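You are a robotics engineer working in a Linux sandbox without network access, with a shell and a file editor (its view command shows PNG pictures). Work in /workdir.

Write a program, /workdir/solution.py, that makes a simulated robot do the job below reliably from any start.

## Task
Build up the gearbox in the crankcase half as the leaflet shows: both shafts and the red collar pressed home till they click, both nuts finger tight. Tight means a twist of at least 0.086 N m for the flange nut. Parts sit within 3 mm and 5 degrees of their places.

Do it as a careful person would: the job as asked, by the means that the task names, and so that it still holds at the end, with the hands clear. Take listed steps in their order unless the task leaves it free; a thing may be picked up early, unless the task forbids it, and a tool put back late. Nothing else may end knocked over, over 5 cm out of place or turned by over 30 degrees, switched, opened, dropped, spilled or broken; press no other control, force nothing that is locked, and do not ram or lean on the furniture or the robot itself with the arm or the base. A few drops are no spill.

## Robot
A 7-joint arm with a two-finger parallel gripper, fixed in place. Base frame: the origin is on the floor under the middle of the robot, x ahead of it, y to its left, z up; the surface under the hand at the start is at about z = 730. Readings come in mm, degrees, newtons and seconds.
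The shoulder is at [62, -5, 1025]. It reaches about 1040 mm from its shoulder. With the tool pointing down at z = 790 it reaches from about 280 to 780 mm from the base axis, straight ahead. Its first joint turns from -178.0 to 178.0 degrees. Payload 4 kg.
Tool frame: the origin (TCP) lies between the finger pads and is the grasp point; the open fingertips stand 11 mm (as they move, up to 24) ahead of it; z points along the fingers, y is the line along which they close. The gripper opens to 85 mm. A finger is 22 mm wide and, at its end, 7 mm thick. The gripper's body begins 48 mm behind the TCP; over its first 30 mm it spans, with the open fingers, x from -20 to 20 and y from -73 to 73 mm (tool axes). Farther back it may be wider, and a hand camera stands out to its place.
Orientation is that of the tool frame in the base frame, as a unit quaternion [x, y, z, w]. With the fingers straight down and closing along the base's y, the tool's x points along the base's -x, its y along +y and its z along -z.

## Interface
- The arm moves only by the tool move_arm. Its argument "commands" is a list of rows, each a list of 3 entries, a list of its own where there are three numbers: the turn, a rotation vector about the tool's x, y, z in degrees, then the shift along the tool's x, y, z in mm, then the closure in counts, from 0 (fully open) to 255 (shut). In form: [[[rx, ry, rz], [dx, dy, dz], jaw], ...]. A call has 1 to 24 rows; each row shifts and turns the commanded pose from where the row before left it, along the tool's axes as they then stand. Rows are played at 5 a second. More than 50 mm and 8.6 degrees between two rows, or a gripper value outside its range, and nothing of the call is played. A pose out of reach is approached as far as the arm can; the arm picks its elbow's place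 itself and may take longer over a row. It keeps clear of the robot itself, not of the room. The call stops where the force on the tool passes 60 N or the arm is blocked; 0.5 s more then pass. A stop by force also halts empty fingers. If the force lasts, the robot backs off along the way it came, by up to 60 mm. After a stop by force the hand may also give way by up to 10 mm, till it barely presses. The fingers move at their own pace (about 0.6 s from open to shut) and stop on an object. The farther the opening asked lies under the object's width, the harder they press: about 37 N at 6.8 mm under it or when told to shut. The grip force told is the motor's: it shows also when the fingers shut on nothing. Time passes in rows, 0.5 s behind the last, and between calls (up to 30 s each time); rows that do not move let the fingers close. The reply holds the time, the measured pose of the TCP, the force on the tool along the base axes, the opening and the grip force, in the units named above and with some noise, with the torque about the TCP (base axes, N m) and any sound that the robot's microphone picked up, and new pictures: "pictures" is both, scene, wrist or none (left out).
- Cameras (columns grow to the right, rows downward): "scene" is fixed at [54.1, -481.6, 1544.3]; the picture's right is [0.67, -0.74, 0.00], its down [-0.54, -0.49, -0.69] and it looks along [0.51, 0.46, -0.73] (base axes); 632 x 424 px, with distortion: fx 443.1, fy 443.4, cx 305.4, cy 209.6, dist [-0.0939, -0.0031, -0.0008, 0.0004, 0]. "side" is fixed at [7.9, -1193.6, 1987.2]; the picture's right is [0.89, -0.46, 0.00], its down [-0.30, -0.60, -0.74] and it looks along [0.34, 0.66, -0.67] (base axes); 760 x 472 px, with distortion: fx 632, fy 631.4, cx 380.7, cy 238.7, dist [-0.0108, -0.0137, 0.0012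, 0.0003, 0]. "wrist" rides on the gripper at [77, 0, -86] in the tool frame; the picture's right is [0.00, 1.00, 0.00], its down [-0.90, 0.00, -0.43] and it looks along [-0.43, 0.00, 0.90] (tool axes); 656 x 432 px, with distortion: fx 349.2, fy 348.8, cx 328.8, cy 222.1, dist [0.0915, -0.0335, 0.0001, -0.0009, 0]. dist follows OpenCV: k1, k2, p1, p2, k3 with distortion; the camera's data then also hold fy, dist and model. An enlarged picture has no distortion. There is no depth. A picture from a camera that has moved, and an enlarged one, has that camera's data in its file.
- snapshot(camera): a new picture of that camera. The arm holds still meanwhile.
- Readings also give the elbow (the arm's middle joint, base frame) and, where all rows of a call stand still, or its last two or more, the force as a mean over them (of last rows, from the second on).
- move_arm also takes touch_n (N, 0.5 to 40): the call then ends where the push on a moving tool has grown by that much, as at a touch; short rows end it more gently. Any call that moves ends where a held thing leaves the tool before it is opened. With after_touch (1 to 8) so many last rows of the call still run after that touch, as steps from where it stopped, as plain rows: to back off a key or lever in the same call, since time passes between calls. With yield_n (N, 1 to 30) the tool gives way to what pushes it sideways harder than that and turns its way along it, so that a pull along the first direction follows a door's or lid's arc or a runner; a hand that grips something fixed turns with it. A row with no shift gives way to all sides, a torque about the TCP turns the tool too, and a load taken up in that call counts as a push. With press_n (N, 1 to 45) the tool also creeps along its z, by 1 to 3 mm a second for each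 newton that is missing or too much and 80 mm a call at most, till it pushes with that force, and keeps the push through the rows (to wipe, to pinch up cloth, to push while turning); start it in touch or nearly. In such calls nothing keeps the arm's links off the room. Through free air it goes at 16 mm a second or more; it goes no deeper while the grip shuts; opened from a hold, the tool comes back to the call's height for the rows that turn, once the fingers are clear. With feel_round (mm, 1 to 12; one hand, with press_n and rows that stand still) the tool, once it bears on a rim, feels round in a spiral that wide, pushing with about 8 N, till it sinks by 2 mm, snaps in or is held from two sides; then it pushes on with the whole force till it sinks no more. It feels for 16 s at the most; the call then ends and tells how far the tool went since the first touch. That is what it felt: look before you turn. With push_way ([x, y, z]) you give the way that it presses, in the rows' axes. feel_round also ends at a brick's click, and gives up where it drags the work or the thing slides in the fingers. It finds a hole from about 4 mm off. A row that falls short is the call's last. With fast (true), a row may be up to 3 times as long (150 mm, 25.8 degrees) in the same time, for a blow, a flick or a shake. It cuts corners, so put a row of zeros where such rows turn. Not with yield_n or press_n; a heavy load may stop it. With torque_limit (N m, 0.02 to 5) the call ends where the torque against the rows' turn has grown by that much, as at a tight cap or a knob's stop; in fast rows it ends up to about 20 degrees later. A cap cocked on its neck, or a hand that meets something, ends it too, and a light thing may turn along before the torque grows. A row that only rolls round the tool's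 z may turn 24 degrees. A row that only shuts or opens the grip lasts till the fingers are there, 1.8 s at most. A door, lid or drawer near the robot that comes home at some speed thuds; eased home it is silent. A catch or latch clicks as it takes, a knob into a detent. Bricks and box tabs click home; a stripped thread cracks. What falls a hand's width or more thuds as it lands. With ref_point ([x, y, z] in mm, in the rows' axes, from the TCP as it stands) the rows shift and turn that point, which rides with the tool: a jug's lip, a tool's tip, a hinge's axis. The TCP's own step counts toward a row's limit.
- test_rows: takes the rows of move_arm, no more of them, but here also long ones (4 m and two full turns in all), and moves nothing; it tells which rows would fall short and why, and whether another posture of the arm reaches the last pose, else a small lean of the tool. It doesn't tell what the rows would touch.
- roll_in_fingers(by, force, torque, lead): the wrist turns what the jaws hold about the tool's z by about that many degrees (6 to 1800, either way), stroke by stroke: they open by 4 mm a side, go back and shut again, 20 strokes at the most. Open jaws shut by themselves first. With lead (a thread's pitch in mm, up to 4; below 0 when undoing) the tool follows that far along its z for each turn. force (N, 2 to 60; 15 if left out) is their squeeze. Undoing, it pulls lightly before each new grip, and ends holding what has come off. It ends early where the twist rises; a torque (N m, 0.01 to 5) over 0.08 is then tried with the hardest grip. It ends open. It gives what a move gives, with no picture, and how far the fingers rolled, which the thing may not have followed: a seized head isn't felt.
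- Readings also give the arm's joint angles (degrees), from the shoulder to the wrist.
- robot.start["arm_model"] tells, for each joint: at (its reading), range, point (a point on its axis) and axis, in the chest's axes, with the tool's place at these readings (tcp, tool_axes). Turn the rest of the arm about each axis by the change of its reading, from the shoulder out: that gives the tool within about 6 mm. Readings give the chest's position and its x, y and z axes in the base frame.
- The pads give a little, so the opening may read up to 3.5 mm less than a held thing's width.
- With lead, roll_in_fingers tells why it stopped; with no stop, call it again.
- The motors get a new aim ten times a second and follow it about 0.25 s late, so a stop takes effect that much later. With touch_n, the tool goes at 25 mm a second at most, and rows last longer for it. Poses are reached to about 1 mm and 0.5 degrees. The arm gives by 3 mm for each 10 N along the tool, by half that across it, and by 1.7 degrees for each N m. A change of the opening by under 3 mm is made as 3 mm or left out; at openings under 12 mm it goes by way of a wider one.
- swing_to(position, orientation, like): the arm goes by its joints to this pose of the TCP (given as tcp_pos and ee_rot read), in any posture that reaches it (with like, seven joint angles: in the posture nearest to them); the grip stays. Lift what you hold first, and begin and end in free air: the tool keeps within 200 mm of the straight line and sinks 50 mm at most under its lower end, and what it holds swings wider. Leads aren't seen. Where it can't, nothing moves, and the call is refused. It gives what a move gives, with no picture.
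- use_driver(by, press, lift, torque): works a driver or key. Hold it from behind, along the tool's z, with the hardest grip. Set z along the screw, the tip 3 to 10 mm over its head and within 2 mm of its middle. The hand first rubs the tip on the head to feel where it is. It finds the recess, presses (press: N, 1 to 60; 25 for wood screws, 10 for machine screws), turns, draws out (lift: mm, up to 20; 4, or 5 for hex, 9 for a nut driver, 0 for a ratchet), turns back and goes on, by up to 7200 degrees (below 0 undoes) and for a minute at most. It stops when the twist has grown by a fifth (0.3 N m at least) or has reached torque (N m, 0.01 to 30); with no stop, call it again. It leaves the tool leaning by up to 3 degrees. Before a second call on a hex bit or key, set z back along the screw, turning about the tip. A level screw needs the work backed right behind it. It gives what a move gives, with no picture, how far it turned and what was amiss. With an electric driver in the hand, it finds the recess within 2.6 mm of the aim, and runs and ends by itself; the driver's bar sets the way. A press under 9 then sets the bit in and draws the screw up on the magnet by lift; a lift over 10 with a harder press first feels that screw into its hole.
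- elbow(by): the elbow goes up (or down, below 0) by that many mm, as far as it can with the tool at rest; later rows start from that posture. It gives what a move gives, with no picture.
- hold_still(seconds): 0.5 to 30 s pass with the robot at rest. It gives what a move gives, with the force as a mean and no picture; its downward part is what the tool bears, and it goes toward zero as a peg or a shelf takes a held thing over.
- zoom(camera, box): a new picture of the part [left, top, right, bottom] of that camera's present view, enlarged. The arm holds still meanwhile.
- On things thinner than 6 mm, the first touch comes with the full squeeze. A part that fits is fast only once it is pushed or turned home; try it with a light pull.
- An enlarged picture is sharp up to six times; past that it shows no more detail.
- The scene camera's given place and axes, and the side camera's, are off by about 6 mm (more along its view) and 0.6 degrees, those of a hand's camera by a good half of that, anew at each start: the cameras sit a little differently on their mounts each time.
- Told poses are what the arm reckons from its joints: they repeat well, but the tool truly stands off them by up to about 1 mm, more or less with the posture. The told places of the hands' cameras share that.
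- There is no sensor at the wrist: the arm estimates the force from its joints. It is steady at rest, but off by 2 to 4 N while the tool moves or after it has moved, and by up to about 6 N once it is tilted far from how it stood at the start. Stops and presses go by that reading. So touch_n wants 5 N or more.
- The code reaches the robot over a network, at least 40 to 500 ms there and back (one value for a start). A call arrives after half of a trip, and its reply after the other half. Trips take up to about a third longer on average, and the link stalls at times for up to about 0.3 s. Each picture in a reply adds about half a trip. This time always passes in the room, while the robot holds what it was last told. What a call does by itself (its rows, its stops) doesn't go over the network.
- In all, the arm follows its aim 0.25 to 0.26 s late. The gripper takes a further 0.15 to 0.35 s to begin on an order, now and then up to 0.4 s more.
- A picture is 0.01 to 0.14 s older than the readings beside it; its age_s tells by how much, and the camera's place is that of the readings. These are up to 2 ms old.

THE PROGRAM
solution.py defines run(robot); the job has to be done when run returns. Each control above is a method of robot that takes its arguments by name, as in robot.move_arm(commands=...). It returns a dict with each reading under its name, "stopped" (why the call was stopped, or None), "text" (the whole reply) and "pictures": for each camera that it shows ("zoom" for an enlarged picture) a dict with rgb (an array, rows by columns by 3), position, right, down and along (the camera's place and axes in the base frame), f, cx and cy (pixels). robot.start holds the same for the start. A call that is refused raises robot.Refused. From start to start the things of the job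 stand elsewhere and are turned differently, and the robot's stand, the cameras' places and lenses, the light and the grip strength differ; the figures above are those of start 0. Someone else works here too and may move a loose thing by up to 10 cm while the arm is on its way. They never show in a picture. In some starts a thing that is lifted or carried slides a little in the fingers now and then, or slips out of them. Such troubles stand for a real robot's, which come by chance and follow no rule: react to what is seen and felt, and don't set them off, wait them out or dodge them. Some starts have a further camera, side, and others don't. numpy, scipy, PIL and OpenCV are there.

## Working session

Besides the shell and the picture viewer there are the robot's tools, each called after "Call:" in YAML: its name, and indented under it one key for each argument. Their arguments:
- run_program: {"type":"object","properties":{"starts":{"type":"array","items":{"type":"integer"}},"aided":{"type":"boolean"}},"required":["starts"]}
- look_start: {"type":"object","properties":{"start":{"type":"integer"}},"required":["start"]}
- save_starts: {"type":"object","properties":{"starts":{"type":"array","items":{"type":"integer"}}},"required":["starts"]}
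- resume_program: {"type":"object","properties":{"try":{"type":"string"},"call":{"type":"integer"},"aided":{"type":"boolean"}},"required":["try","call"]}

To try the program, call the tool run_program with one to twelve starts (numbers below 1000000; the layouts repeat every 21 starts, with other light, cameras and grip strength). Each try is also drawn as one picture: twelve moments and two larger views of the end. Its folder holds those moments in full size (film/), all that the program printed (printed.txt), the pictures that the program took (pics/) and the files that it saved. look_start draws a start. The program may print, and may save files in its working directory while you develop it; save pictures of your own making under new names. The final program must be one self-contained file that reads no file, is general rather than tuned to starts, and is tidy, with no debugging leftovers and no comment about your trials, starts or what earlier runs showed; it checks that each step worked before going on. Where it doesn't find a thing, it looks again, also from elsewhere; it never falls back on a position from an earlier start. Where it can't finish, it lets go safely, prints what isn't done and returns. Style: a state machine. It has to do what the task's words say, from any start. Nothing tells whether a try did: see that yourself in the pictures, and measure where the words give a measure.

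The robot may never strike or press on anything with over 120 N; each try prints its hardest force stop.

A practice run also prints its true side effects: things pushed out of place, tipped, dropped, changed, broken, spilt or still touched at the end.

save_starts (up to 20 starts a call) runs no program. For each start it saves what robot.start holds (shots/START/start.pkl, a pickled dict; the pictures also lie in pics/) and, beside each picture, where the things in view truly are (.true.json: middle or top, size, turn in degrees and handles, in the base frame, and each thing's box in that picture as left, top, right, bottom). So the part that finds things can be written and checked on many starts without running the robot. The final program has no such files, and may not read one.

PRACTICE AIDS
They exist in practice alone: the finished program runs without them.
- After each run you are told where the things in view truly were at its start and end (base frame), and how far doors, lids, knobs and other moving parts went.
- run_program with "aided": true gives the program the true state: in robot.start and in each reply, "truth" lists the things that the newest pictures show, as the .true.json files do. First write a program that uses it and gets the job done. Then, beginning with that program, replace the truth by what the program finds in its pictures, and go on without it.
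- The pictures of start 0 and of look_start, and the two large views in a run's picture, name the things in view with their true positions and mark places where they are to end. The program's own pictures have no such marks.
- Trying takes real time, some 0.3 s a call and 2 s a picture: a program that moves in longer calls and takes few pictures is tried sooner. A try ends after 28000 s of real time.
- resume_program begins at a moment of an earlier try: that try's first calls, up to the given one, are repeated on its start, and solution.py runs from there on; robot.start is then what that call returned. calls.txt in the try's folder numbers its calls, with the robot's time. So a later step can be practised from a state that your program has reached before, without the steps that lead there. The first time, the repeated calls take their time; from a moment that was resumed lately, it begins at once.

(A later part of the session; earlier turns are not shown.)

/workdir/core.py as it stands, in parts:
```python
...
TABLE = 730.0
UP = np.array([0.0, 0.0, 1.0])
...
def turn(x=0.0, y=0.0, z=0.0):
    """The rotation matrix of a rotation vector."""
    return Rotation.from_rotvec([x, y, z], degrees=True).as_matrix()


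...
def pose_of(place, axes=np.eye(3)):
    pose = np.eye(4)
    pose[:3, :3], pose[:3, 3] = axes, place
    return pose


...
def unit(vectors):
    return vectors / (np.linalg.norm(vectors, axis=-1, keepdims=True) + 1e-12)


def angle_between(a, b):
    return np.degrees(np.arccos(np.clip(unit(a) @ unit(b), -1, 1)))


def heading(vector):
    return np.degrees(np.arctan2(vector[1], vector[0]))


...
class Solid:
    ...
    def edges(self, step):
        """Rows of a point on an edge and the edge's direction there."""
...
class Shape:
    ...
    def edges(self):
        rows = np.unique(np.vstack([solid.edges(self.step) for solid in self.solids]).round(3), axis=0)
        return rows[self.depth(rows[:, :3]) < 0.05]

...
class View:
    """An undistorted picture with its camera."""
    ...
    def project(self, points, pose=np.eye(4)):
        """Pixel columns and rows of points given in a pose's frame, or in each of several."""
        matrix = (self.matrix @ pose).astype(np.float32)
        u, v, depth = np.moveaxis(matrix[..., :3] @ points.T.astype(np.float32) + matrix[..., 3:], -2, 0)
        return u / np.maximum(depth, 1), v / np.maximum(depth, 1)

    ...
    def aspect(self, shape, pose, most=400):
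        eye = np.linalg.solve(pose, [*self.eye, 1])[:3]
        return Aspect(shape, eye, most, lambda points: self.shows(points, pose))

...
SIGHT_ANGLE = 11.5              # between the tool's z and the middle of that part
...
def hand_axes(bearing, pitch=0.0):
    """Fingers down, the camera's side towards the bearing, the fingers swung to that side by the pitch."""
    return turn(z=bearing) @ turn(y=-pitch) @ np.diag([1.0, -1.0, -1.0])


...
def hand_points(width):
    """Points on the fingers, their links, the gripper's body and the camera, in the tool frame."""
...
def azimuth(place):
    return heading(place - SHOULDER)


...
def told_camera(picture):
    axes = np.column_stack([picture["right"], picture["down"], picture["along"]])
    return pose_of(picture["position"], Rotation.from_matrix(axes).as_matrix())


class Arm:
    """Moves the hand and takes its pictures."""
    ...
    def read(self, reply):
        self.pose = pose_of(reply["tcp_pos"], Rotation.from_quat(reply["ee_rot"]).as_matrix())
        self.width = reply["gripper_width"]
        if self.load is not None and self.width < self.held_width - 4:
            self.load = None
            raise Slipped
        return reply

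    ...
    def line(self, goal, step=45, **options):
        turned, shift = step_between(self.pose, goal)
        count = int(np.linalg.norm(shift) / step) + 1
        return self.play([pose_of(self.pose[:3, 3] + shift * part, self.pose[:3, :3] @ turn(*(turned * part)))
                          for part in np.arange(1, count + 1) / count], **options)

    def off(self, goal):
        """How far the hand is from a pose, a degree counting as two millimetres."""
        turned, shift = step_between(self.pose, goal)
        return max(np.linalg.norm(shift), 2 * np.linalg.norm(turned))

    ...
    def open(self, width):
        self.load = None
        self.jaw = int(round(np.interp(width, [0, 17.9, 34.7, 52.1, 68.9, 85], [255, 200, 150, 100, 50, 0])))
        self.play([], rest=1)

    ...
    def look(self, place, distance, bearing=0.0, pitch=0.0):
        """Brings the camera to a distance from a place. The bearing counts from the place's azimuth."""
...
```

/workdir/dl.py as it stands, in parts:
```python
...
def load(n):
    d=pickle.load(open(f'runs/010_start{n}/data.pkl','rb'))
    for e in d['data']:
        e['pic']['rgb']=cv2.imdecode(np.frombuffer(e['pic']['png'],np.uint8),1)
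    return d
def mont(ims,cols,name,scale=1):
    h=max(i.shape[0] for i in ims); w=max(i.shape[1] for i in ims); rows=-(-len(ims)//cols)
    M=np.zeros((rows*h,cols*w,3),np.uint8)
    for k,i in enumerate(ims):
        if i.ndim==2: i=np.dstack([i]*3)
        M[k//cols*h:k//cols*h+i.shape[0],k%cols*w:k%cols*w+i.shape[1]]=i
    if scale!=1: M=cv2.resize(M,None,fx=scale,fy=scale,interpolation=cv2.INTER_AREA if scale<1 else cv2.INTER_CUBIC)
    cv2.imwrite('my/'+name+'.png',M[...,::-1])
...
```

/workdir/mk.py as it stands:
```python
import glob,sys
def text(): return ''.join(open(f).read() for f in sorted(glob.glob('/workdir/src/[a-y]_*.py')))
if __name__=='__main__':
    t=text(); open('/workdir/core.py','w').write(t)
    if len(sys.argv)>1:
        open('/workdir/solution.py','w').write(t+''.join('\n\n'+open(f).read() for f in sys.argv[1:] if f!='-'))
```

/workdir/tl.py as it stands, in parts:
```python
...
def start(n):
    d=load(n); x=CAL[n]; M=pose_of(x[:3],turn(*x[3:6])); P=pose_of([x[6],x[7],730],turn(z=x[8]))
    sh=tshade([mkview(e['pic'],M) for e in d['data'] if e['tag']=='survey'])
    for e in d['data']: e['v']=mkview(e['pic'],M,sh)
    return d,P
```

View /workdir/runs/011_start7/film.png

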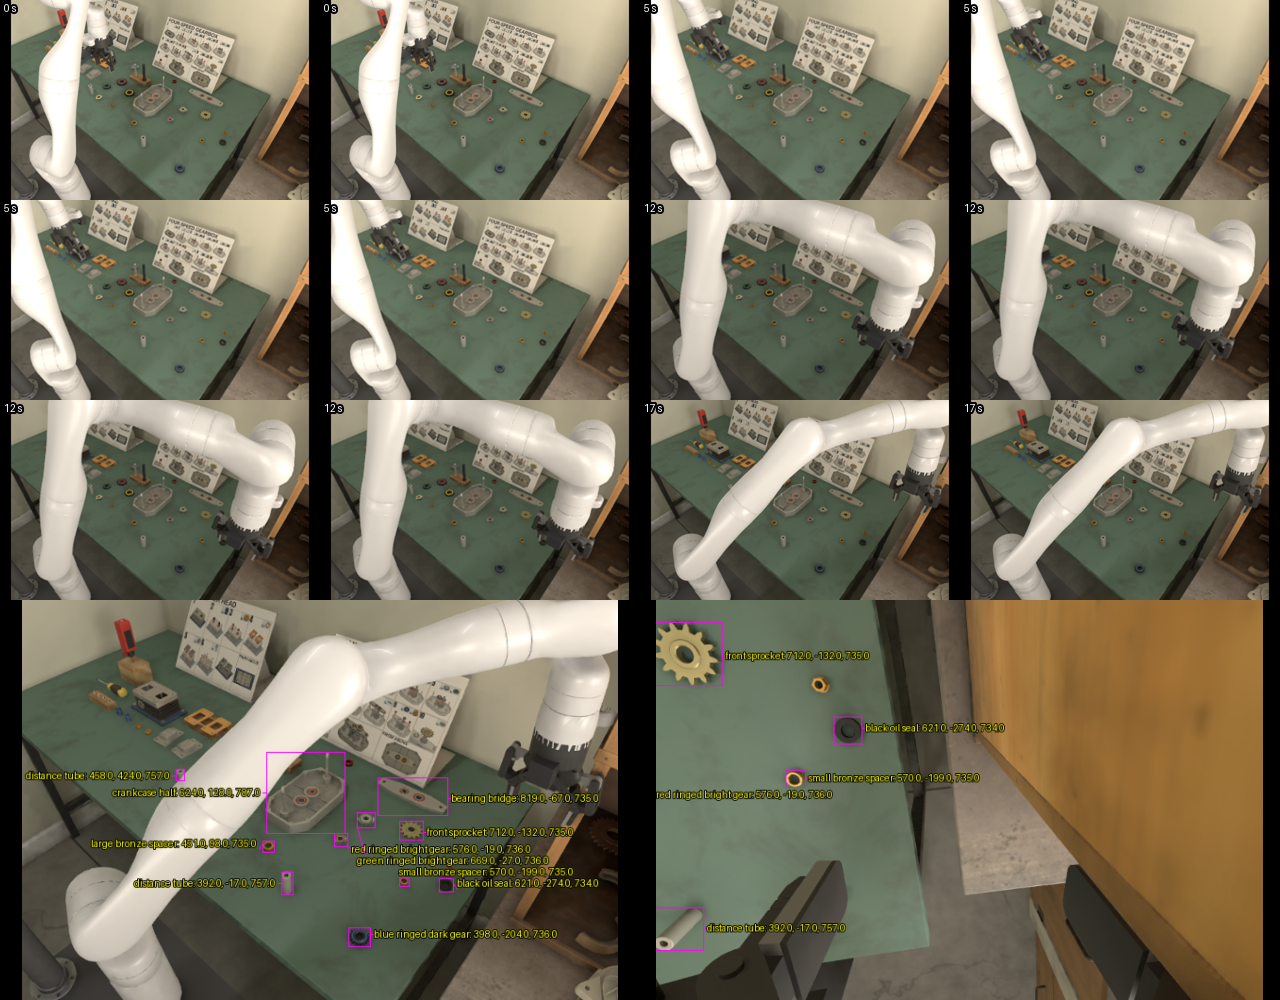

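```bash
cd /workdir; ls runs/011_start1/film | tr '\n' ' '; ls shots/7/pics shots/1/pics | tr '\n' ' '; python3 -c "
import cv2,glob,numpy as np
ims=[]
for n in range(20):
    f=glob.glob(f'shots/{n}/pics/*scene.png')[0]; im=cv2.imread(f); im=cv2.resize(im,(316,212),interpolation=cv2.INTER_AREA); cv2.putText(im,str(n),(5,20),0,0.7,(0,0,255),2); ims.append(im)
cv2.imwrite('my/a.png',np.vstack([np.hstack(ims[i:i+5]) for i in range(0,20,5)]))
"
```

```text
00_0s.png 01_0s.png 02_6s.png 03_6s.png 04_11s.png 05_11s.png 06_17s.png 07_17s.png 08_22s.png 09_22s.png 10_24s.png 11_24s.png shots/1/pics: 000_scene.json 000_scene.png 000_scene.true.json 000_side.json 000_side.png 000_side.true.json 000_wrist.json 000_wrist.png 000_wrist.true.json  shots/7/pics: 000_scene.json 000_scene.png 000_scene.true.json 000_side.json 000_side.png 000_side.true.json 000_wrist.json 000_wrist.png 000_wrist.true.json 
```

View /workdir/my/a.png

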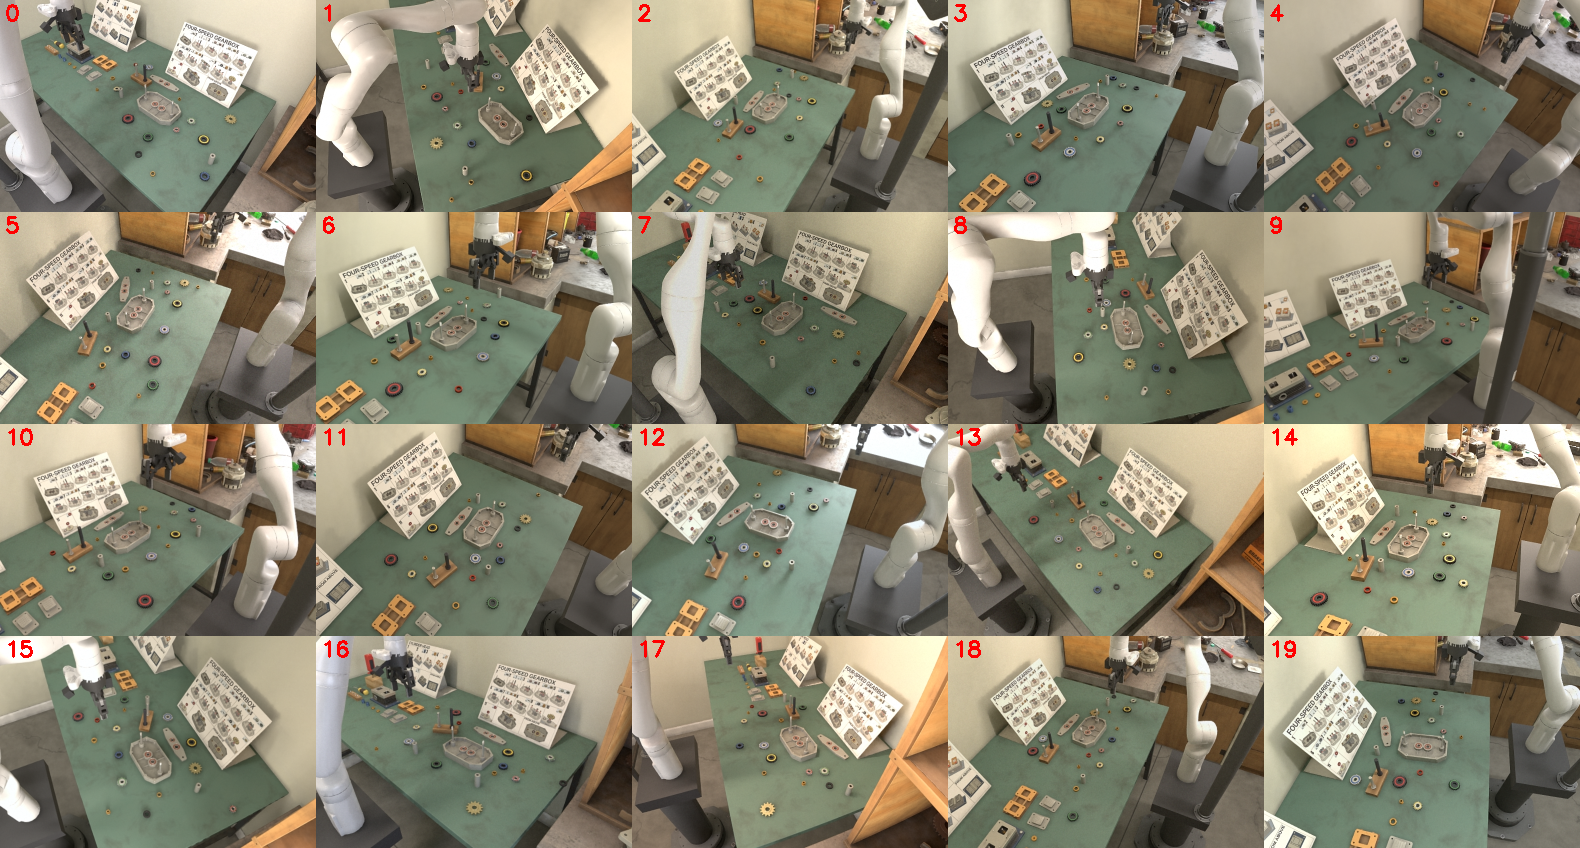

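```bash
cd /workdir; df -h . | tail -1; du -sh runs; ls runs/011_start2/pics | tr '\n' ' ' | cut -c1-600; echo; cat runs/011_start2/pics/00[3-6]*.json | tr -d ' \n' | cut -c1-2500; echo; cat tl.py dl.py; python3 -c "
import cv2,glob
for f in sorted(glob.glob('runs/011_start2/pics/00*png')): print(f,cv2.imread(f).shape)"
```

```text
/dev/vda        252G  2.2G   79G   3% /
722M	runs
000_scene.json 000_scene.png 000_side.json 000_side.png 000_wrist.json 000_wrist.png 003_wrist.json 003_wrist.png 004_zoom.json 004_zoom.png 005_zoom.json 005_zoom.png 006_zoom.json 006_zoom.png 009_wrist.json 009_wrist.png 010_zoom.json 010_zoom.png 011_zoom.json 011_zoom.png 012_zoom.json 012_zoom.png 015_wrist.json 015_wrist.png 016_zoom.json 016_zoom.png 017_zoom.json 017_zoom.png 018_zoom.json 018_zoom.png 021_wrist.json 021_wrist.png 022_zoom.json 022_zoom.png 023_zoom.json 023_zoom.png 024_zoom.json 024_zoom.png 027_wrist.json 027_wrist.png 028_zoom.json 028_zoom.png 029_zoom.json 029_z

{"position":[440.2,328.8,1161.1],"right":[0.0011,-1.0,-0.0008],"down":[-0.9699,-0.0012,0.2431],"along":[-0.2431,0.0005,-0.9699],"f":349.2,"cx":328.8,"cy":222.1,"fy":348.8,"dist":[0.0915,-0.0335,0.0001,-0.0009,0],"model":"radial","age_s":0.117}{"position":[440.2,328.8,1161.2],"right":[0.0008,-1.0,-0.0011],"down":[-0.97,-0.001,0.243],"along":[-0.243,0.0008,-0.97],"f":367.5,"cx":328.0,"cy":228.1,"age_s":0.112}{"position":[440.2,328.7,1161.2],"right":[0.0008,-1.0,-0.001],"down":[-0.97,-0.001,0.2431],"along":[-0.2431,0.0008,-0.97],"f":579.1,"cx":539.0,"cy":357.9,"age_s":0.114}{"position":[440.2,328.8,1161.1],"right":[0.0008,-1.0,-0.0011],"down":[-0.9699,-0.001,0.2432],"along":[-0.2432,0.0008,-0.9699],"f":579.1,"cx":118.3,"cy":357.9,"age_s":0.125}

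from core import *
from dl import load,mont,und
import pickle,time
np.set_printoptions(suppress=True,linewidth=220,precision=2)
NAMES={'red ringed bright gear':'rb','red ringed dark gear':'rd','yellow ringed bright gear':'yb','yellow ringed dark gear':'yd','green ringed bright gear':'gb','green ringed dark gear':'gd','blue ringed bright gear':'bb','blue ringed dark gear':'bd','small bronze spacer':'small','large bronze spacer':'large','distance tube':'tube','black oil seal':'seal','front sprocket':'sprocket','bearing bridge':'bridge','crankcase half':'case'}
def mkview(pic,M=np.eye(4),shade=None):
    pic=und(pic,270); axes=Rotation.from_matrix(np.column_stack([pic["right"],pic["down"],pic["along"]])).as_matrix()
    return View(pic['rgb'],np.array([[pic['f'],0,pic['cx']],[0,pic['f'],pic['cy']],[0,0,1]]),pose_of(pic['position'],axes)@M,shade)
def tshade(V):
    g=at_height(square_grid(230,6)+[560,50],730)
    s=np.vstack([shades(sample(v.rgb,*v.project(g[v.shows(g)]))[0]) for v in V if v.shows(g).any()]); m=np.median(s,0)
    for k in range(3): m=np.median(s[np.linalg.norm(s[:,:2]-m[:2],axis=1)<.06],0)
    return m
def draw(v,shape,pose,k=1,im=None):
    im=cv2.resize(v.rgb,None,fx=k,fy=k,interpolation=cv2.INTER_CUBIC) if im is None else im; s=v.aspect(shape,pose,1500)
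    for u,w in zip(*v.project(s.edges[:,:3],pose)): cv2.circle(im,(int((u+.5)*k*4-2),int((w+.5)*k*4-2)),3,(0,255,255),-1,cv2.LINE_AA,2)
    return im
CAL=pickle.load(open('my/cals.pkl','rb'))
def start(n):
    d=load(n); x=CAL[n]; M=pose_of(x[:3],turn(*x[3:6])); P=pose_of([x[6],x[7],730],turn(z=x[8]))
    sh=tshade([mkview(e['pic'],M) for e in d['data'] if e['tag']=='survey'])
    for e in d['data']: e['v']=mkview(e['pic'],M,sh)
    return d,P
import pickle, cv2, numpy as np
from lib0 import View
def load(n):
    d=pickle.load(open(f'runs/010_start{n}/data.pkl','rb'))
    for e in d['data']:
        e['pic']['rgb']=cv2.imdecode(np.frombuffer(e['pic']['png'],np.uint8),1)
    return d
def mont(ims,cols,name,scale=1):
    h=max(i.shape[0] for i in ims); w=max(i.shape[1] for i in ims); rows=-(-len(ims)//cols)
    M=np.zeros((rows*h,cols*w,3),np.uint8)
    for k,i in enumerate(ims):
        if i.ndim==2: i=np.dstack([i]*3)
        M[k//cols*h:k//cols*h+i.shape[0],k%cols*w:k%cols*w+i.shape[1]]=i
    if scale!=1: M=cv2.resize(M,None,fx=scale,fy=scale,interpolation=cv2.INTER_AREA if scale<1 else cv2.INTER_CUBIC)
    cv2.imwrite('my/'+name+'.png',M[...,::-1])
def und(pic,rows=432):
    if 'dist' not in pic: return pic
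    K=np.array([[pic['f'],0,pic['cx']],[0,pic['fy'],pic['cy']],[0,0,1]]); K2=K.copy(); K2[0,0]=K2[1,1]=pic['f']*1.06
    q={k:v for k,v in pic.items() if k not in('dist','fy','model')}; q['rgb']=cv2.undistort(pic['rgb'],K,np.array(pic['dist'],float),None,K2)[:rows]; q['f']=K2[0,0]; return q
runs/011_start2/pics/000_scene.png (424, 632, 3)
runs/011_start2/pics/000_side.png (472, 760, 3)
runs/011_start2/pics/000_wrist.png (432, 656, 3)
runs/011_start2/pics/003_wrist.png (432, 656, 3)
runs/011_start2/pics/004_zoom.png (437, 656, 3)
runs/011_start2/pics/005_zoom.png (437, 656, 3)
runs/011_start2/pics/006_zoom.png (437, 656, 3)
runs/011_start2/pics/009_wrist.png (432, 656, 3)
```

```bash
cd /workdir; cat t9.py; cat t5.py
```

```text
from tl import *
import sys
for n in map(int,sys.argv[1:]):
    d,P=start(n); V=[e['v'] for e in d['data'] if e['tag']=='survey']; t=time.time()
    g=at_height(square_grid(560,2)+[600,-30],730); g=g[(g[:,0]>300)&(g[:,0]<930)]
    free=np.zeros(len(g)); seen=np.zeros(len(g),bool)
    for v in V:
        i=np.flatnonzero(v.shows(g)); seen[i]=True
        for c in np.array_split(i,10): free[c]=np.maximum(free[c],sample(v.match('table'),*v.project(g[c]))[0])
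    occ=(seen&(free<.5)).reshape(561,-1); near=ndimage.binary_dilation(occ,iterations=4).ravel(); places=g[near]
    line=f'{n} {len(places)}: '
    for k,sh in SH.items():
        if k in('dshaft','bshaft'): continue
        big=k in('case','bridge','block'); pl=places
        if big: pl=places[(places[:,0]%4==0)&(places[:,1]%4==0)]
        rests=[pose_of([0,0,0],turn(z=a)) for a in (range(0,360,12) if big else [0])]
        t1=time.time(); H=search(sh,rests,pl,V,4); R=[]
        for p in H:
            W=[v for v in V if v.shows(sh.centre[None],p)[0]]; W=sorted(W,key=lambda v:angle_between(v.eye-p[:3,3],UP))[:1]
            R.append(fit(sh,p,W,[1.5,1.5,0,0,0,4*big],(1,)))
        tr=[u['centre'][:2] for u in d['T'] if NAMES.get(u['name'])==k]
        line+=f'\n  {k} {time.time()-t1:.1f}s '+' '.join(('*' if any(np.linalg.norm(m.pose[:2,3]-c)<6 for c in tr) else '')+f'({m.pose[0,3]:.0f},{m.pose[1,3]:.0f}) {m.edges:.2f}/{m.colours:.2f}' for m in R)
    print(line,round(time.time()-t))
from t1 import *
from dl import und
def bundle(pics,pose,sh):
    obs=[]
    for pic in pics:
        v=View(pic); p,val=efit([v],sh,pose,[.5,.5,3,0,0,1],12); p,val=efit([v],sh,p,[.3,.3,2,.5,.5,.3])
        pts=Sight(v,sh,p,.2,most=60).points; obs.append((pic,pts,np.array(v.project(pts,p)),v.pixels_per_mm(p[:3,3]),val))
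    def res(x):
        M=pose_of(x[:3],turn(*x[3:6])); P=pose_of([x[6],x[7],730],turn(z=x[8])); o=[]
        for pic,pts,uv,k,_ in obs:
            v=View(pic,M); q=carry(np.linalg.inv(v.pose)@P,pts)@v.lens.T; o.append(((q[:,:2]/q[:,2:]).T-uv).ravel()/k)
        return o
    s=least_squares(lambda x:np.concatenate(res(x)),[0,0,0,0,0,0,*pose[:2,3],heading(pose[:3,0])],loss='soft_l1',f_scale=.3)
    return s.x,[round(float(np.sqrt(np.mean(r**2))),2) for r in res(s.x)],[round(float(o[4]),2) for o in obs]
if __name__=='__main__':
  C={}
  for n in range(1,13):
    d=load(n); c=[t for t in d['T'] if 'crank' in t['name']][0]; t=time.time()
    pics=[e['pic'] for e in d['data'] if e['tag']=='calib']
    x,r,vals=bundle(pics,pose_of([*c['centre'][:2],730],turn(z=c['yaw'])),SH['case']); C[n]=x
    print(n,x.round(2),c['centre'][:2],c['yaw'],r,min(vals),round(time.time()-t,1),flush=True)
  pickle.dump(C,open('my/cals.pkl','wb'))
```

```bash
cd /workdir; for r in 006 007 008 009; do echo "== $r"; grep -h "press_n\|feel_round\|roll_in" runs/${r}_start0/solution.py | cut -c1-220 | head -8; done; grep -h -i "snap\|sank\|twist\|felt\|touch" runs/00[5-9]_start0/printed.txt | cut -c1-330 | awk '{k=substr($0,1,12)} !s[k]++' | head -30
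```

```text
== 006
            x.take(robot.move_arm(commands=[[[0,0,0],[0,0,0],255]]*8,press_n=f)); x.log('press %d'%f); print('  rel',x.p[2]-z0)
            x.take(robot.move_arm(commands=[[[0,0,0],[0,0,0],255]]*3,press_n=8,feel_round=3)); x.log('feel')
== 007
            x.take(robot.move_arm(commands=[[[0,0,0],[0,0,0],255]]*3,press_n=8,feel_round=3)); x.log('feel')
== 008
            x.take(robot.move_arm(commands=[[[0,0,0],[0,0,0],255]]*3,press_n=8,feel_round=3)); x.log('feel')
            x.take(robot.move_arm(commands=[[[0,0,0],[0,0,0],255]]*3,press_n=8,feel_round=3)); x.log('feel'); print('   bottom',x.p[2]-z0+730); break
    put('seal',(373.1,-107.1),30,D,860,830); x.take(robot.move_arm(commands=[[[0,0,0],[0,0,0],255]]*4,press_n=10)); x.log('press'); leave(30)
            x.take(robot.roll_in_fingers(by=1800,force=15,torque=.12,lead=1.25)); x.log('roll'); print(x.last['text'][-400:]); print('   bottom',x.p[2]-z0+730); x.side(h=14,P=(*dst,845))
== 009
            x.take(robot.move_arm(commands=[[[0,0,0],[0,0,0],255]]*3,press_n=8,feel_round=3)); x.log('feel'); print('   bottom',x.p[2]-z0+730)
        x.take(robot.move_arm(commands=[[[0,0,0],[0,0,0],255]]*6,press_n=f)); x.log('press %d'%f); print('   bottom',x.p[2]-z0+730)
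touch: t20.8 p[620.7 -20.8 858.2] F[0.9, 0.3, 1.7] w14.8 g37.1 stopped in row 17: the force on the tool changed by as much as was ask {'stopped in row 17': "the force on the tool changed by as much as was asked; the commanded pose now lies on the row's line, as far along as the tool got"}
press 20: t25.4 p[621.1 -20.7 856.8] F[-4.0, 1.5, 18.0] w14.8 g36.8  {'heard': 'snap'}
touch: t54.7 p[621.7  21.5 840.2] F[0.1, 0.8, -1.1] w12.0 g36.6 stopped in row 10: the force on the tool changed by as much as was ask {'stopped in row 10': "the force on the tool changed by as much as was asked; the commanded pose now lies on the row's line, as far along as the tool got"}
press 20: t59.2 p[622.   21.8 829.7] F[-9.5, -1.5, 19.4] w12.0 g36.7  {'heard': 'snap'}
feel: t137.4 p[620.7  20.4 798. ] F[-0.4, 1.8, -0.1] w37.2 g37.0 stopped in row 3: it sank and bears again, or is held from two sides;  {'the tool went since the first touch': [-0.9, -0.7, -59.0], 'stopped in row 3': 'it sank and bears again, or is held from two sides; the commanded pose is now the measured one'}
feel: t189.5 p[621.1  21.  809. ] F[-0.7, 0.7, 2.4] w43.1 g36.7 stopped in row 3: it sank and bears again, or is held from two sides;  {'the tool went since the first touch': [-1.2, -0.3, -47.7], 'stopped in row 3': 'it sank and bears again, or is held from two sides; the commanded pose is now the measured one'}
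feel: t216.4 p[621.3 -21.1 812.7] F[-0.5, -0.6, 1.8] w46.8 g36.1 stopped in row 3: it sank and bears again, or is held from two sides;  {'the tool went since the first touch': [-0.8, -0.6, -69.1], 'stopped in row 3': 'it sank and bears again, or is held from two sides; the commanded pose is now the measured one'}
roll: t740.3 p[620.6  83.6 856.1] F[-0.1, -0.6, -0.9] w21.3 g0.1 the twist at the wrist rose to the torque asked for {'fingers rolled': 271.0, 'strokes': 4}
stopped: the twist at the wrist rose to the torque asked for
roll: t940.1 p[621.5 -82.6 858.2] F[0.8, 0.1, 0.0] w21.3 g0.1 the twist at the wrist rose to the torque asked for {'fingers rolled': 245.0, 'strokes': 4}
```

```bash
cd /workdir; cat > dev_log.py <<'EOF'
import pickle, time, traceback
class Recorder:
    def __init__(self, robot):
        self.robot, self.Refused, self.start, self.log, self.notes = robot, robot.Refused, robot.start, [], []
        self.log.append(('start', {}, self.slim(robot.start)))
    def slim(self, r):
        r = dict(r)
        if r.get('pictures'):
            r['pictures'] = {k: {a: b for a, b in p.items() if a != 'rgb'} for k, p in r['pictures'].items()}
        return r
    def __getattr__(self, name):
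        def call(**kw):
            try:
                r = getattr(self.robot, name)(**kw)
            except self.Refused as e:
                self.log.append((name, kw, {'refused': str(e)})); raise
            self.log.append((name, kw, self.slim(r)))
            return r
        return call
    def save(self):
        pickle.dump(dict(log=self.log, notes=self.notes), open('log.pkl', 'wb'))
_run = run
def run(robot):
    global REC
    REC = Recorder(robot)
    try:
        _run(REC)
    except Exception:
        print('EXC', ' | '.join(l.strip() for l in traceback.format_exc().splitlines()[-7:] if '^' not in l)[:500])
    finally:
        REC.save()
EOF
cat > x_hand.py <<'EOF'
def run(robot):
    arm=Arm(robot)
    goal=pose_of([450,0,1030],hand_axes(0))
    robot.swing_to(position=goal[:3,3].tolist(),orientation=Rotation.from_matrix(goal[:3,:3]).as_quat().tolist(),like=[0,20,0,85,0,75,0])
    r=arm.read(robot.hold_still(seconds=.5)); print(r['time_s'],r['joint angles'],arm.off(goal))
    sc=robot.start['pictures']['scene']
    if abs(sc['position'][1]+481.6)>1: 
        for x,y in ((460,170),(460,-210),(770,-210),(770,170)):
            P=np.array([x,y,TABLE]); arm.look(P,430,-azimuth(P),SIGHT_ANGLE); print(REC.log[-1][2]['joint angles'])
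        return
    C=told_camera(sc)
    P=np.array([480.,-130,1080]); d=unit(P-C[:3,3]); h=heading(d); dip=90-angle_between(d,-UP)
    for w,axes in ((85,hand_axes(h,-dip)),(25,hand_axes(h,-dip)),(25,turn(z=h)@turn(y=dip)@hand_axes(-90)),(60,turn(z=h)@turn(y=dip)@hand_axes(-90))):
        arm.open(w); arm.line(pose_of(P,axes),rest=2); print(arm.off(pose_of(P,axes)))
        q=np.linalg.solve(C,[*(P-80*axes[:,2]),1]); u=sc['cx']+sc['f']*q[0]/q[2]; v=sc['cy']+sc['f']*q[1]/q[2]; k=sc['f']*130/q[2]
        robot.zoom(camera='scene',box=[int(max(u-1.5*k,0)),int(max(v-k,0)),int(min(u+1.5*k,631)),int(min(v+k,423))])
EOF
python3 mk.py x_hand.py dev_log.py; python3 -c "import solution"
```

```text
(no output)
```

Call:
run_program:
  starts: [0,7,19]
  aided: true

```text
start 0: the program ran to its end; ended at 22 s after 14 calls; force stops 0; side effects: none; picture: runs/012_start0/film.png
truly, at the start (base frame, mm): crankcase half middle [620.0, 0.0, 787.0], turned -90.0 degrees; red ringed bright gear middle [574.0, -148.0, 736.0], turned 20.0 degrees; red ringed dark gear middle [476.0, 64.0, 736.0], turned -113.0 degrees; yellow ringed bright gear middle [580.0, 262.0, 736.0], turned 174.0 degrees; yellow ringed dark gear middle [611.0, -270.0, 736.0], turned -172.0 degrees; green ringed bright gear middle [661.0, -169.0, 736.0], turned -49.0 degrees; green ringed dark gear middle [461.0, -79.0, 736.0], turned -156.0 degrees; blue ringed bright gear middle [836.0, 261.0, 736.0], turned -37.0 degrees; blue ringed dark gear middle [469.0, -369.0, 736.0], turned 51.0 degrees; small bronze spacer middle [345.0, -211.0, 735.0], turned -144.0 degrees; large bronze spacer middle [626.0, 350.0, 735.0], turned 157.0 degrees; distance tube middle [563.0, 205.0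, 757.0], turned -36.0 degrees; distance tube middle [539.0, -351.0, 757.0], turned -66.0 degrees; bearing bridge middle [786.0, 103.0, 735.0], turned -89.0 degrees; black oil seal middle [372.0, -107.0, 734.0], turned 80.0 degrees; front sprocket middle [796.0, -303.0, 735.0], turned 4.0 degrees
truly, at the end (base frame, mm): crankcase half middle [620.0, 0.0, 787.0], turned -90.0 degrees; red ringed bright gear middle [574.0, -148.0, 736.0], turned 20.0 degrees; red ringed dark gear middle [476.0, 64.0, 736.0], turned -113.0 degrees; yellow ringed bright gear middle [580.0, 262.0, 736.0], turned 174.0 degrees; yellow ringed dark gear middle [611.0, -270.0, 736.0], turned -172.0 degrees; green ringed bright gear middle [661.0, -169.0, 736.0], turned -49.0 degrees; green ringed dark gear middle [461.0, -79.0, 736.0], turned -156.0 degrees; blue ringed bright gear middle [836.0, 261.0, 736.0], turned -37.0 degrees; blue ringed dark gear middle [469.0, -369.0, 736.0], turned 51.0 degrees; small bronze spacer middle [345.0, -211.0, 735.0], turned -144.0 degrees; large bronze spacer middle [626.0, 350.0, 735.0], turned 157.0 degrees; distance tube middle [563.0, 205.0, 757.0], turned -36.0 degrees; distance tube middle [539.0, -351.0, 757.0], turned -66.0 degrees; bearing bridge middle [786.0, 103.0, 735.0], turned -89.0 degrees; black oil seal middle [372.0, -107.0, 734.0], turned 80.0 degrees; front sprocket middle [796.0, -303.0, 735.0], turned 4.0 degrees
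9.1 [-5.8, 12.8, -6.9, 95.1, 1.5, 72.3, -1.3] 0.5124681771478777
1.104536101718689
0.6480740698408457
0.7260257060737932
0.6403124237432973

start 7: the program ran to its end; ended at 18 s after 6 calls; force stops 0; side effects: none; picture: runs/012_start7/film.png
truly, at the start (base frame, mm): crankcase half middle [624.0, 128.0, 787.0], turned -180.0 degrees; red ringed bright gear middle [576.0, -19.0, 736.0], turned -44.0 degrees; red ringed dark gear middle [624.0, 363.0, 736.0], turned -91.0 degrees; yellow ringed bright gear middle [456.0, 362.0, 736.0], turned 75.0 degrees; yellow ringed dark gear middle [586.0, 264.0, 736.0], turned 20.0 degrees; green ringed bright gear middle [669.0, -27.0, 736.0], turned -33.0 degrees; green ringed dark gear middle [544.0, 400.0, 736.0], turned 44.0 degrees; blue ringed bright gear middle [774.0, 410.0, 736.0], turned 175.0 degrees; blue ringed dark gear middle [398.0, -204.0, 736.0], turned -91.0 degrees; small bronze spacer middle [570.0, -199.0, 735.0], turned 24.0 degrees; large bronze spacer middle [451.0, 98.0, 735.0], turned -167.0 degrees; distance tube middle [458.0, 424.0, 757.0], turned -142.0 degrees; distance tube middle [392.0, -17.0, 757.0], turned 137.0 degrees; bearing bridge middle [819.0, -67.0, 735.0], turned -86.0 degrees; black oil seal middle [621.0, -274.0, 734.0], turned 77.0 degrees; front sprocket middle [712.0, -132.0, 735.0], turned -78.0 degrees
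truly, at the end (base frame, mm): crankcase half middle [624.0, 128.0, 787.0], turned -180.0 degrees; red ringed bright gear middle [576.0, -19.0, 736.0], turned -44.0 degrees; red ringed dark gear middle [624.0, 363.0, 736.0], turned -91.0 degrees; yellow ringed bright gear middle [456.0, 362.0, 736.0], turned 75.0 degrees; yellow ringed dark gear middle [586.0, 264.0, 736.0], turned 20.0 degrees; green ringed bright gear middle [669.0, -27.0, 736.0], turned -33.0 degrees; green ringed dark gear middle [544.0, 400.0, 736.0], turned 44.0 degrees; blue ringed bright gear middle [774.0, 410.0, 736.0], turned 175.0 degrees; blue ringed dark gear middle [398.0, -204.0, 736.0], turned -91.0 degrees; small bronze spacer middle [570.0, -199.0, 735.0], turned 24.0 degrees; large bronze spacer middle [451.0, 98.0, 735.0], turned -167.0 degrees; distance tube middle [458.0, 424.0, 757.0], turned -142.0 degrees; distance tube middle [392.0, -17.0, 757.0], turned 137.0 degrees; bearing bridge middle [819.0, -67.0, 735.0], turned -86.0 degrees; black oil seal middle [621.0, -274.0, 734.0], turned 77.0 degrees; front sprocket middle [712.0, -132.0, 735.0], turned -78.0 degrees
8.8 [-5.2, 12.8, -6.4, 95.0, 1.5, 72.4, -1.5] 0.8062257748298578
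[15.1, 3.6, -16.8, 101.6, 7.9, 65.1, -34.4]
[-26.4, 6.1, 12.1, 98.6, -9.0, 66.6, 41.3]
[-18.1, 49.5, 7.3, 28.5, -10.1, 91.6, 21.0]
[18.9, 46.1, 9.5, 35.5, -3.9, 87.6, -13.3]

start 19: the program ran to its end; ended at 19 s after 6 calls; force stops 0; side effects: none; picture: runs/012_start19/film.png
truly, at the start (base frame, mm): crankcase half middle [572.0, 120.0, 787.0], turned -176.0 degrees; red ringed bright gear middle [495.0, -2.0, 736.0], turned -3.0 degrees; red ringed dark gear middle [632.0, 307.0, 736.0], turned 9.0 degrees; yellow ringed bright gear middle [538.0, 393.0, 736.0], turned 161.0 degrees; yellow ringed dark gear middle [660.0, -98.0, 736.0], turned -69.0 degrees; green ringed bright gear middle [566.0, -64.0, 736.0], turned 31.0 degrees; green ringed dark gear middle [411.0, 274.0, 736.0], turned -75.0 degrees; blue ringed bright gear middle [813.0, 339.0, 736.0], turned -94.0 degrees; blue ringed dark gear middle [755.0, -178.0, 736.0], turned 4.0 degrees; small bronze spacer middle [582.0, -224.0, 735.0], turned -5.0 degrees; large bronze spacer middle [613.0, 471.0, 735.0], turned -5.0 degrees; distance tube middle [767.0, 189.0, 757.0], turned -46.0 degrees; distance tube middle [526.0, -128.0, 757.0], turned -76.0 degrees; bearing bridge middle [773.0, 53.0, 735.0], turned -67.0 degrees; black oil seal middle [580.0, -289.0, 734.0], turned 84.0 degrees; front sprocket middle [675.0, -200.0, 735.0], turned 101.0 degrees
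truly, at the end (base frame, mm): crankcase half middle [572.0, 120.0, 787.0], turned -176.0 degrees; red ringed bright gear middle [495.0, -2.0, 736.0], turned -3.0 degrees; red ringed dark gear middle [632.0, 307.0, 736.0], turned 9.0 degrees; yellow ringed bright gear middle [538.0, 393.0, 736.0], turned 161.0 degrees; yellow ringed dark gear middle [660.0, -98.0, 736.0], turned -69.0 degrees; green ringed bright gear middle [566.0, -64.0, 736.0], turned 31.0 degrees; green ringed dark gear middle [411.0, 274.0, 736.0], turned -75.0 degrees; blue ringed bright gear middle [813.0, 339.0, 736.0], turned -94.0 degrees; blue ringed dark gear middle [755.0, -178.0, 736.0], turned 4.0 degrees; small bronze spacer middle [582.0, -224.0, 735.0], turned -5.0 degrees; large bronze spacer middle [613.0, 471.0, 735.0], turned -5.0 degrees; distance tube middle [767.0, 189.0, 757.0], turned -46.0 degrees; distance tube middle [526.0, -128.0, 757.0], turned -76.0 degrees; bearing bridge middle [773.0, 53.0, 735.0], turned -67.0 degrees; black oil seal middle [580.0, -289.0, 734.0], turned 84.0 degrees; front sprocket middle [675.0, -200.0, 735.0], turned 101.0 degrees
8.9 [-6.2, 12.7, -7.6, 95.1, 1.9, 72.3, -1.6] 0.6482260190340868
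[14.1, 4.0, -17.9, 101.1, 7.9, 65.6, -34.9]
[-27.7, 6.1, 10.9, 98.9, -9.3, 66.1, 41.9]
[-17.5, 49.5, 9.0, 28.5, -11.2, 91.7, 21.3]
[19.1, 46.0, 10.8, 35.5, -5.2, 87.8, -12.8]
```

```bash
cd /workdir; cat > rl.py <<'EOF'
"""dev: read logs of runs"""
from core import *
from dl import mont,und
import pickle,glob,json,time,sys
np.set_printoptions(suppress=True,linewidth=200,precision=2)
NAMES={'red ringed bright gear':'rb','red ringed dark gear':'rd'}
def getlog(run):
    return pickle.load(open(f'runs/{run}/log.pkl','rb'))
def rgb(run,i,cam='zoom'):
    return np.ascontiguousarray(cv2.imread(f'runs/{run}/pics/{i:03d}_{cam}.png')[...,::-1])
def pic(run,i,cam='zoom',log=None):
    p=dict(log[i][2]['pictures'][cam]) if log else json.load(open(f'runs/{run}/pics/{i:03d}_{cam}.json'))
    p['rgb']=rgb(run,i,cam); return p
def plain(p,shade=None):
    return View(p['rgb'],np.array([[p['f'],0,p['cx']],[0,p['f'],p['cy']],[0,0,1]]),told_camera(p),shade)
def tcp(r): return pose_of(r['tcp_pos'],Rotation.from_quat(r['ee_rot']).as_matrix())
def draw(v,shape,pose,k=1,im=None,col=(0,255,255)):
    im=cv2.resize(v.rgb,None,fx=k,fy=k,interpolation=cv2.INTER_CUBIC) if im is None else im; s=v.aspect(shape,pose,1500)
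    for u,w in zip(*v.project(s.edges[:,:3],pose)): cv2.circle(im,(int((u+.5)*k*4-2),int((w+.5)*k*4-2)),3,col,-1,cv2.LINE_AA,2)
    return im
EOF
cat > t10.py <<'EOF'
from rl import *
run='012_start0'; L=getlog(run)['log']; ims=[]
for i,(n,kw,r) in enumerate(L):
    if n=='zoom':
        v=plain(pic(run,i,log=L)); T=tcp(L[i-1][2]); w=L[i-1][2]['gripper_width']; im=v.rgb.copy()
        for u,x in zip(*v.project(hand_points(w),T)): cv2.circle(im,(int(u),int(x)),1,(255,0,0),-1)
        ims+=[im]
mont(ims,2,'a')
EOF
python3 t10.py; python3 -c "
from rl import *
L=getlog('012_start0')['log']; print(L[1][2]['text']); print(list(L[5][2].keys()))"
```

```text
time_s: 8.0
tcp_pos: [450.3, 0.1, 1030.1]
ee_rot: [1.0, 0.002, 0.0, -0.001]
force: [0.1, 2.0, 1.6]
ft_torque: [-0.3, 0.05, 0.05]
gripper_width: 85.1
grip_force: 0.1
joint angles: [-5.8, 12.8, -6.9, 95.1, 1.5, 72.3, -1.3]
elbow: [150.9, -15.0, 1435.0]
chest position: [-0.0, -0.2, 1024.7]
chest axes: [[1.0, 0.0, 0.0], [0.0, 1.0, 0.0], [0.0, 0.0, 1.0]]
['stopped', 'text', '2.51 times; it has an f, cx and cy of its own', 'truth', 'pictures'][ WARN:0@0.368] global loadsave.cpp:275 findDecoder imread_('runs/012_start0/pics/005_zoom.png'): can't open/read file: check file path/integrity
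Traceback (most recent call last):
  File "/workdir/t10.py", line 5, in <module>
    v=plain(pic(run,i,log=L)); T=tcp(L[i-1][2]); w=L[i-1][2]['gripper_width']; im=v.rgb.copy()
            ~~~^^^^^^^^^^^^^
  File "/workdir/rl.py", line 13, in pic
    p['rgb']=rgb(run,i,cam); return p
             ~~~^^^^^^^^^^^
  File "/workdir/rl.py", line 10, in rgb
    return np.ascontiguousarray(cv2.imread(f'runs/{run}/pics/{i:03d}_{cam}.png')[...,::-1])
                                ~~~~~~~~~~~~~~~~~~~~~~~~~~~~~~~~~~~~~~~~~~~~~~~~^^^^^^^^^^
TypeError: 'NoneType' object is not subscriptable
```

View /workdir/my/a.png

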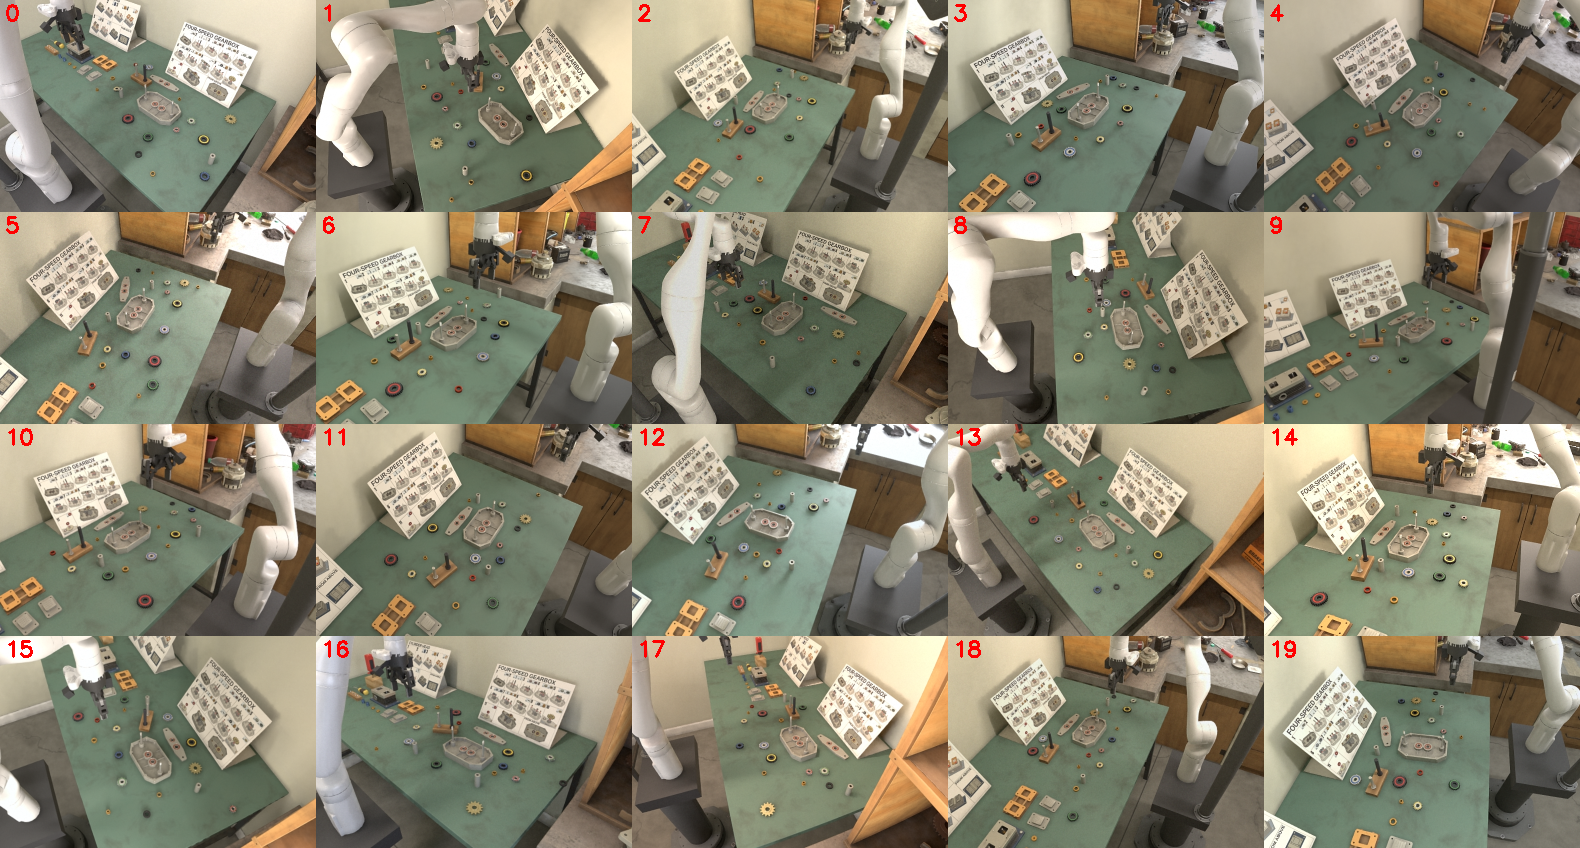

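```bash
cd /workdir; ls runs/012_start0/pics | tr '\n' ' '; cat runs/012_start0/calls.txt | tr '\n' ';'; python3 - <<'EOF'
import re
s=open('rl.py').read()
s=s.replace("""    return pickle.load(open(f'runs/{run}/log.pkl','rb'))""","""    d=pickle.load(open(f'runs/{run}/log.pkl','rb'))
    files=sorted(glob.glob(f'runs/{run}/pics/*_zoom.png')); z=[e for e in d['log'] if e[0]=='zoom' and 'refused' not in e[2]]
    for e,f in zip(z,files[len(files)-len(z):]): e[2]['pictures']['zoom']['file']=f
    return d
def zoom(e):
    p=dict(e[2]['pictures']['zoom']); p['rgb']=np.ascontiguousarray(cv2.imread(p['file'])[...,::-1]); return p""")
open('rl.py','w').write(s)
EOF
sed -i 's/plain(pic(run,i,log=L))/plain(zoom(L[i]))/; s/mont(ims,2,.a.)/mont(ims,2,"hand")/' t10.py; python3 t10.py && echo ok
```

```text
000_scene.json 000_scene.png 000_side.json 000_side.png 000_wrist.json 000_wrist.png 006_zoom.json 006_zoom.png 010_zoom.json 010_zoom.png 014_zoom.json 014_zoom.png 017_zoom.json 017_zoom.png 1 8.0 s swing_to;2 9.1 s hold_still;3 9.9 s move_arm;4 12.5 s move_arm;5 12.6 s zoom;6 14.2 s move_arm;7 15.4 s move_arm;8 15.5 s zoom;9 16.3 s move_arm;10 19.5 s move_arm;11 19.6 s zoom;12 21.0 s move_arm;13 22.2 s move_arm;14 22.3 s zoom;ok
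```

View /workdir/my/hand.png

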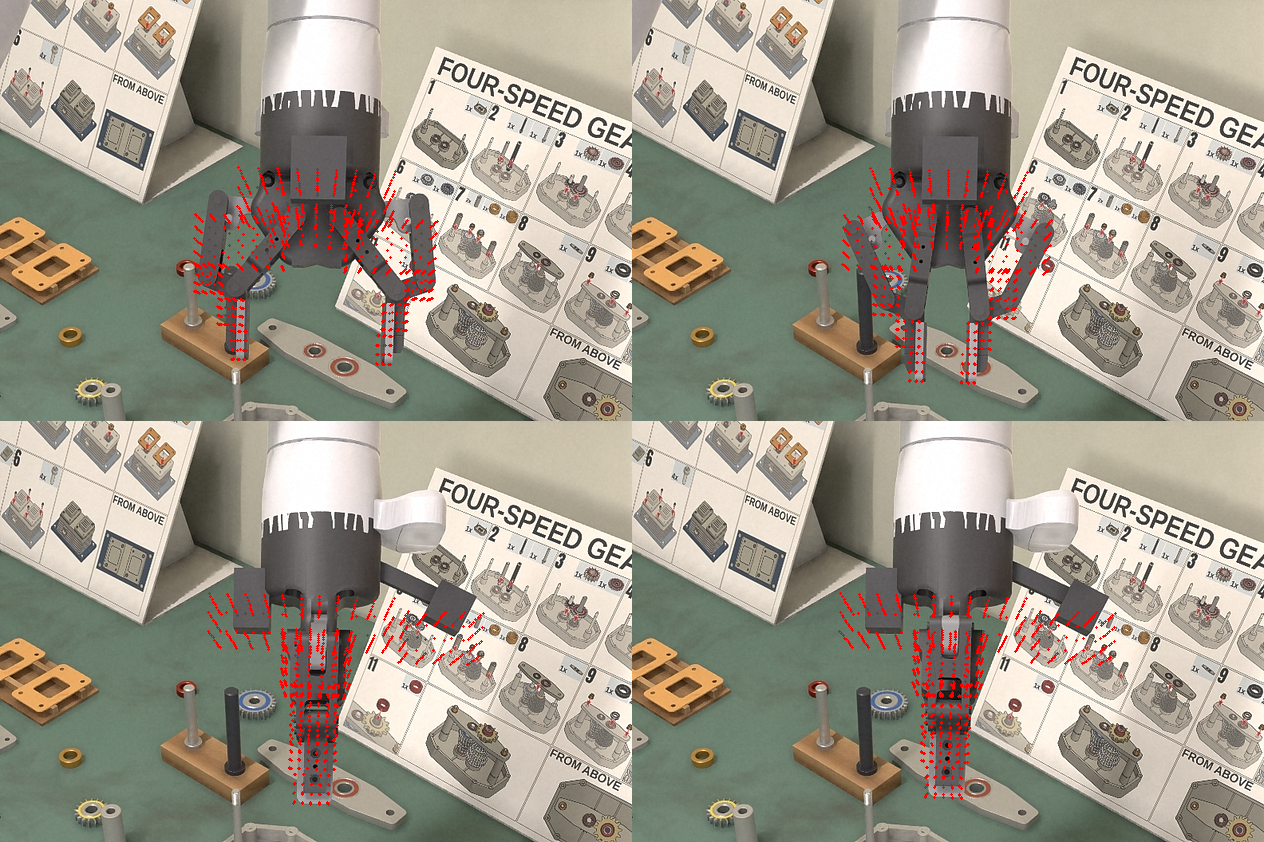

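```bash
cd /workdir; cat > t10.py <<'EOF'
from rl import *
run='012_start0'; L=getlog(run)['log']; Z=[i for i,e in enumerate(L) if e[0]=='zoom']; ims=[]
for i in Z[:2]:
    v=plain(zoom(L[i])); T=tcp(L[i-1][2])
    y,z=np.meshgrid(np.arange(-80,80,.25),np.arange(-110,35,.25)); P=np.stack([0*y,y,z],-1).reshape(-1,3)
    u,w=v.project(P,T); im=cv2.remap(v.rgb,u.reshape(y.shape)+5.5,w.reshape(y.shape)+1,cv2.INTER_CUBIC)
    im=(255*(im/255)**.6).astype(np.uint8)
    for a in range(-80,80,10): cv2.line(im,((a+80)*4,0),((a+80)*4,580),(255,0,0) if a==0 else (0,160,255),1)
    for a in range(-110,35,10): cv2.line(im,(0,(a+110)*4),(640,(a+110)*4),(255,0,0) if a==0 else (0,160,255),1)
    ims.append(im); print(L[i-1][2]['gripper_width'])
mont(ims,2,'hand')
EOF
python3 t10.py
```

```text
85.1
25.5
```

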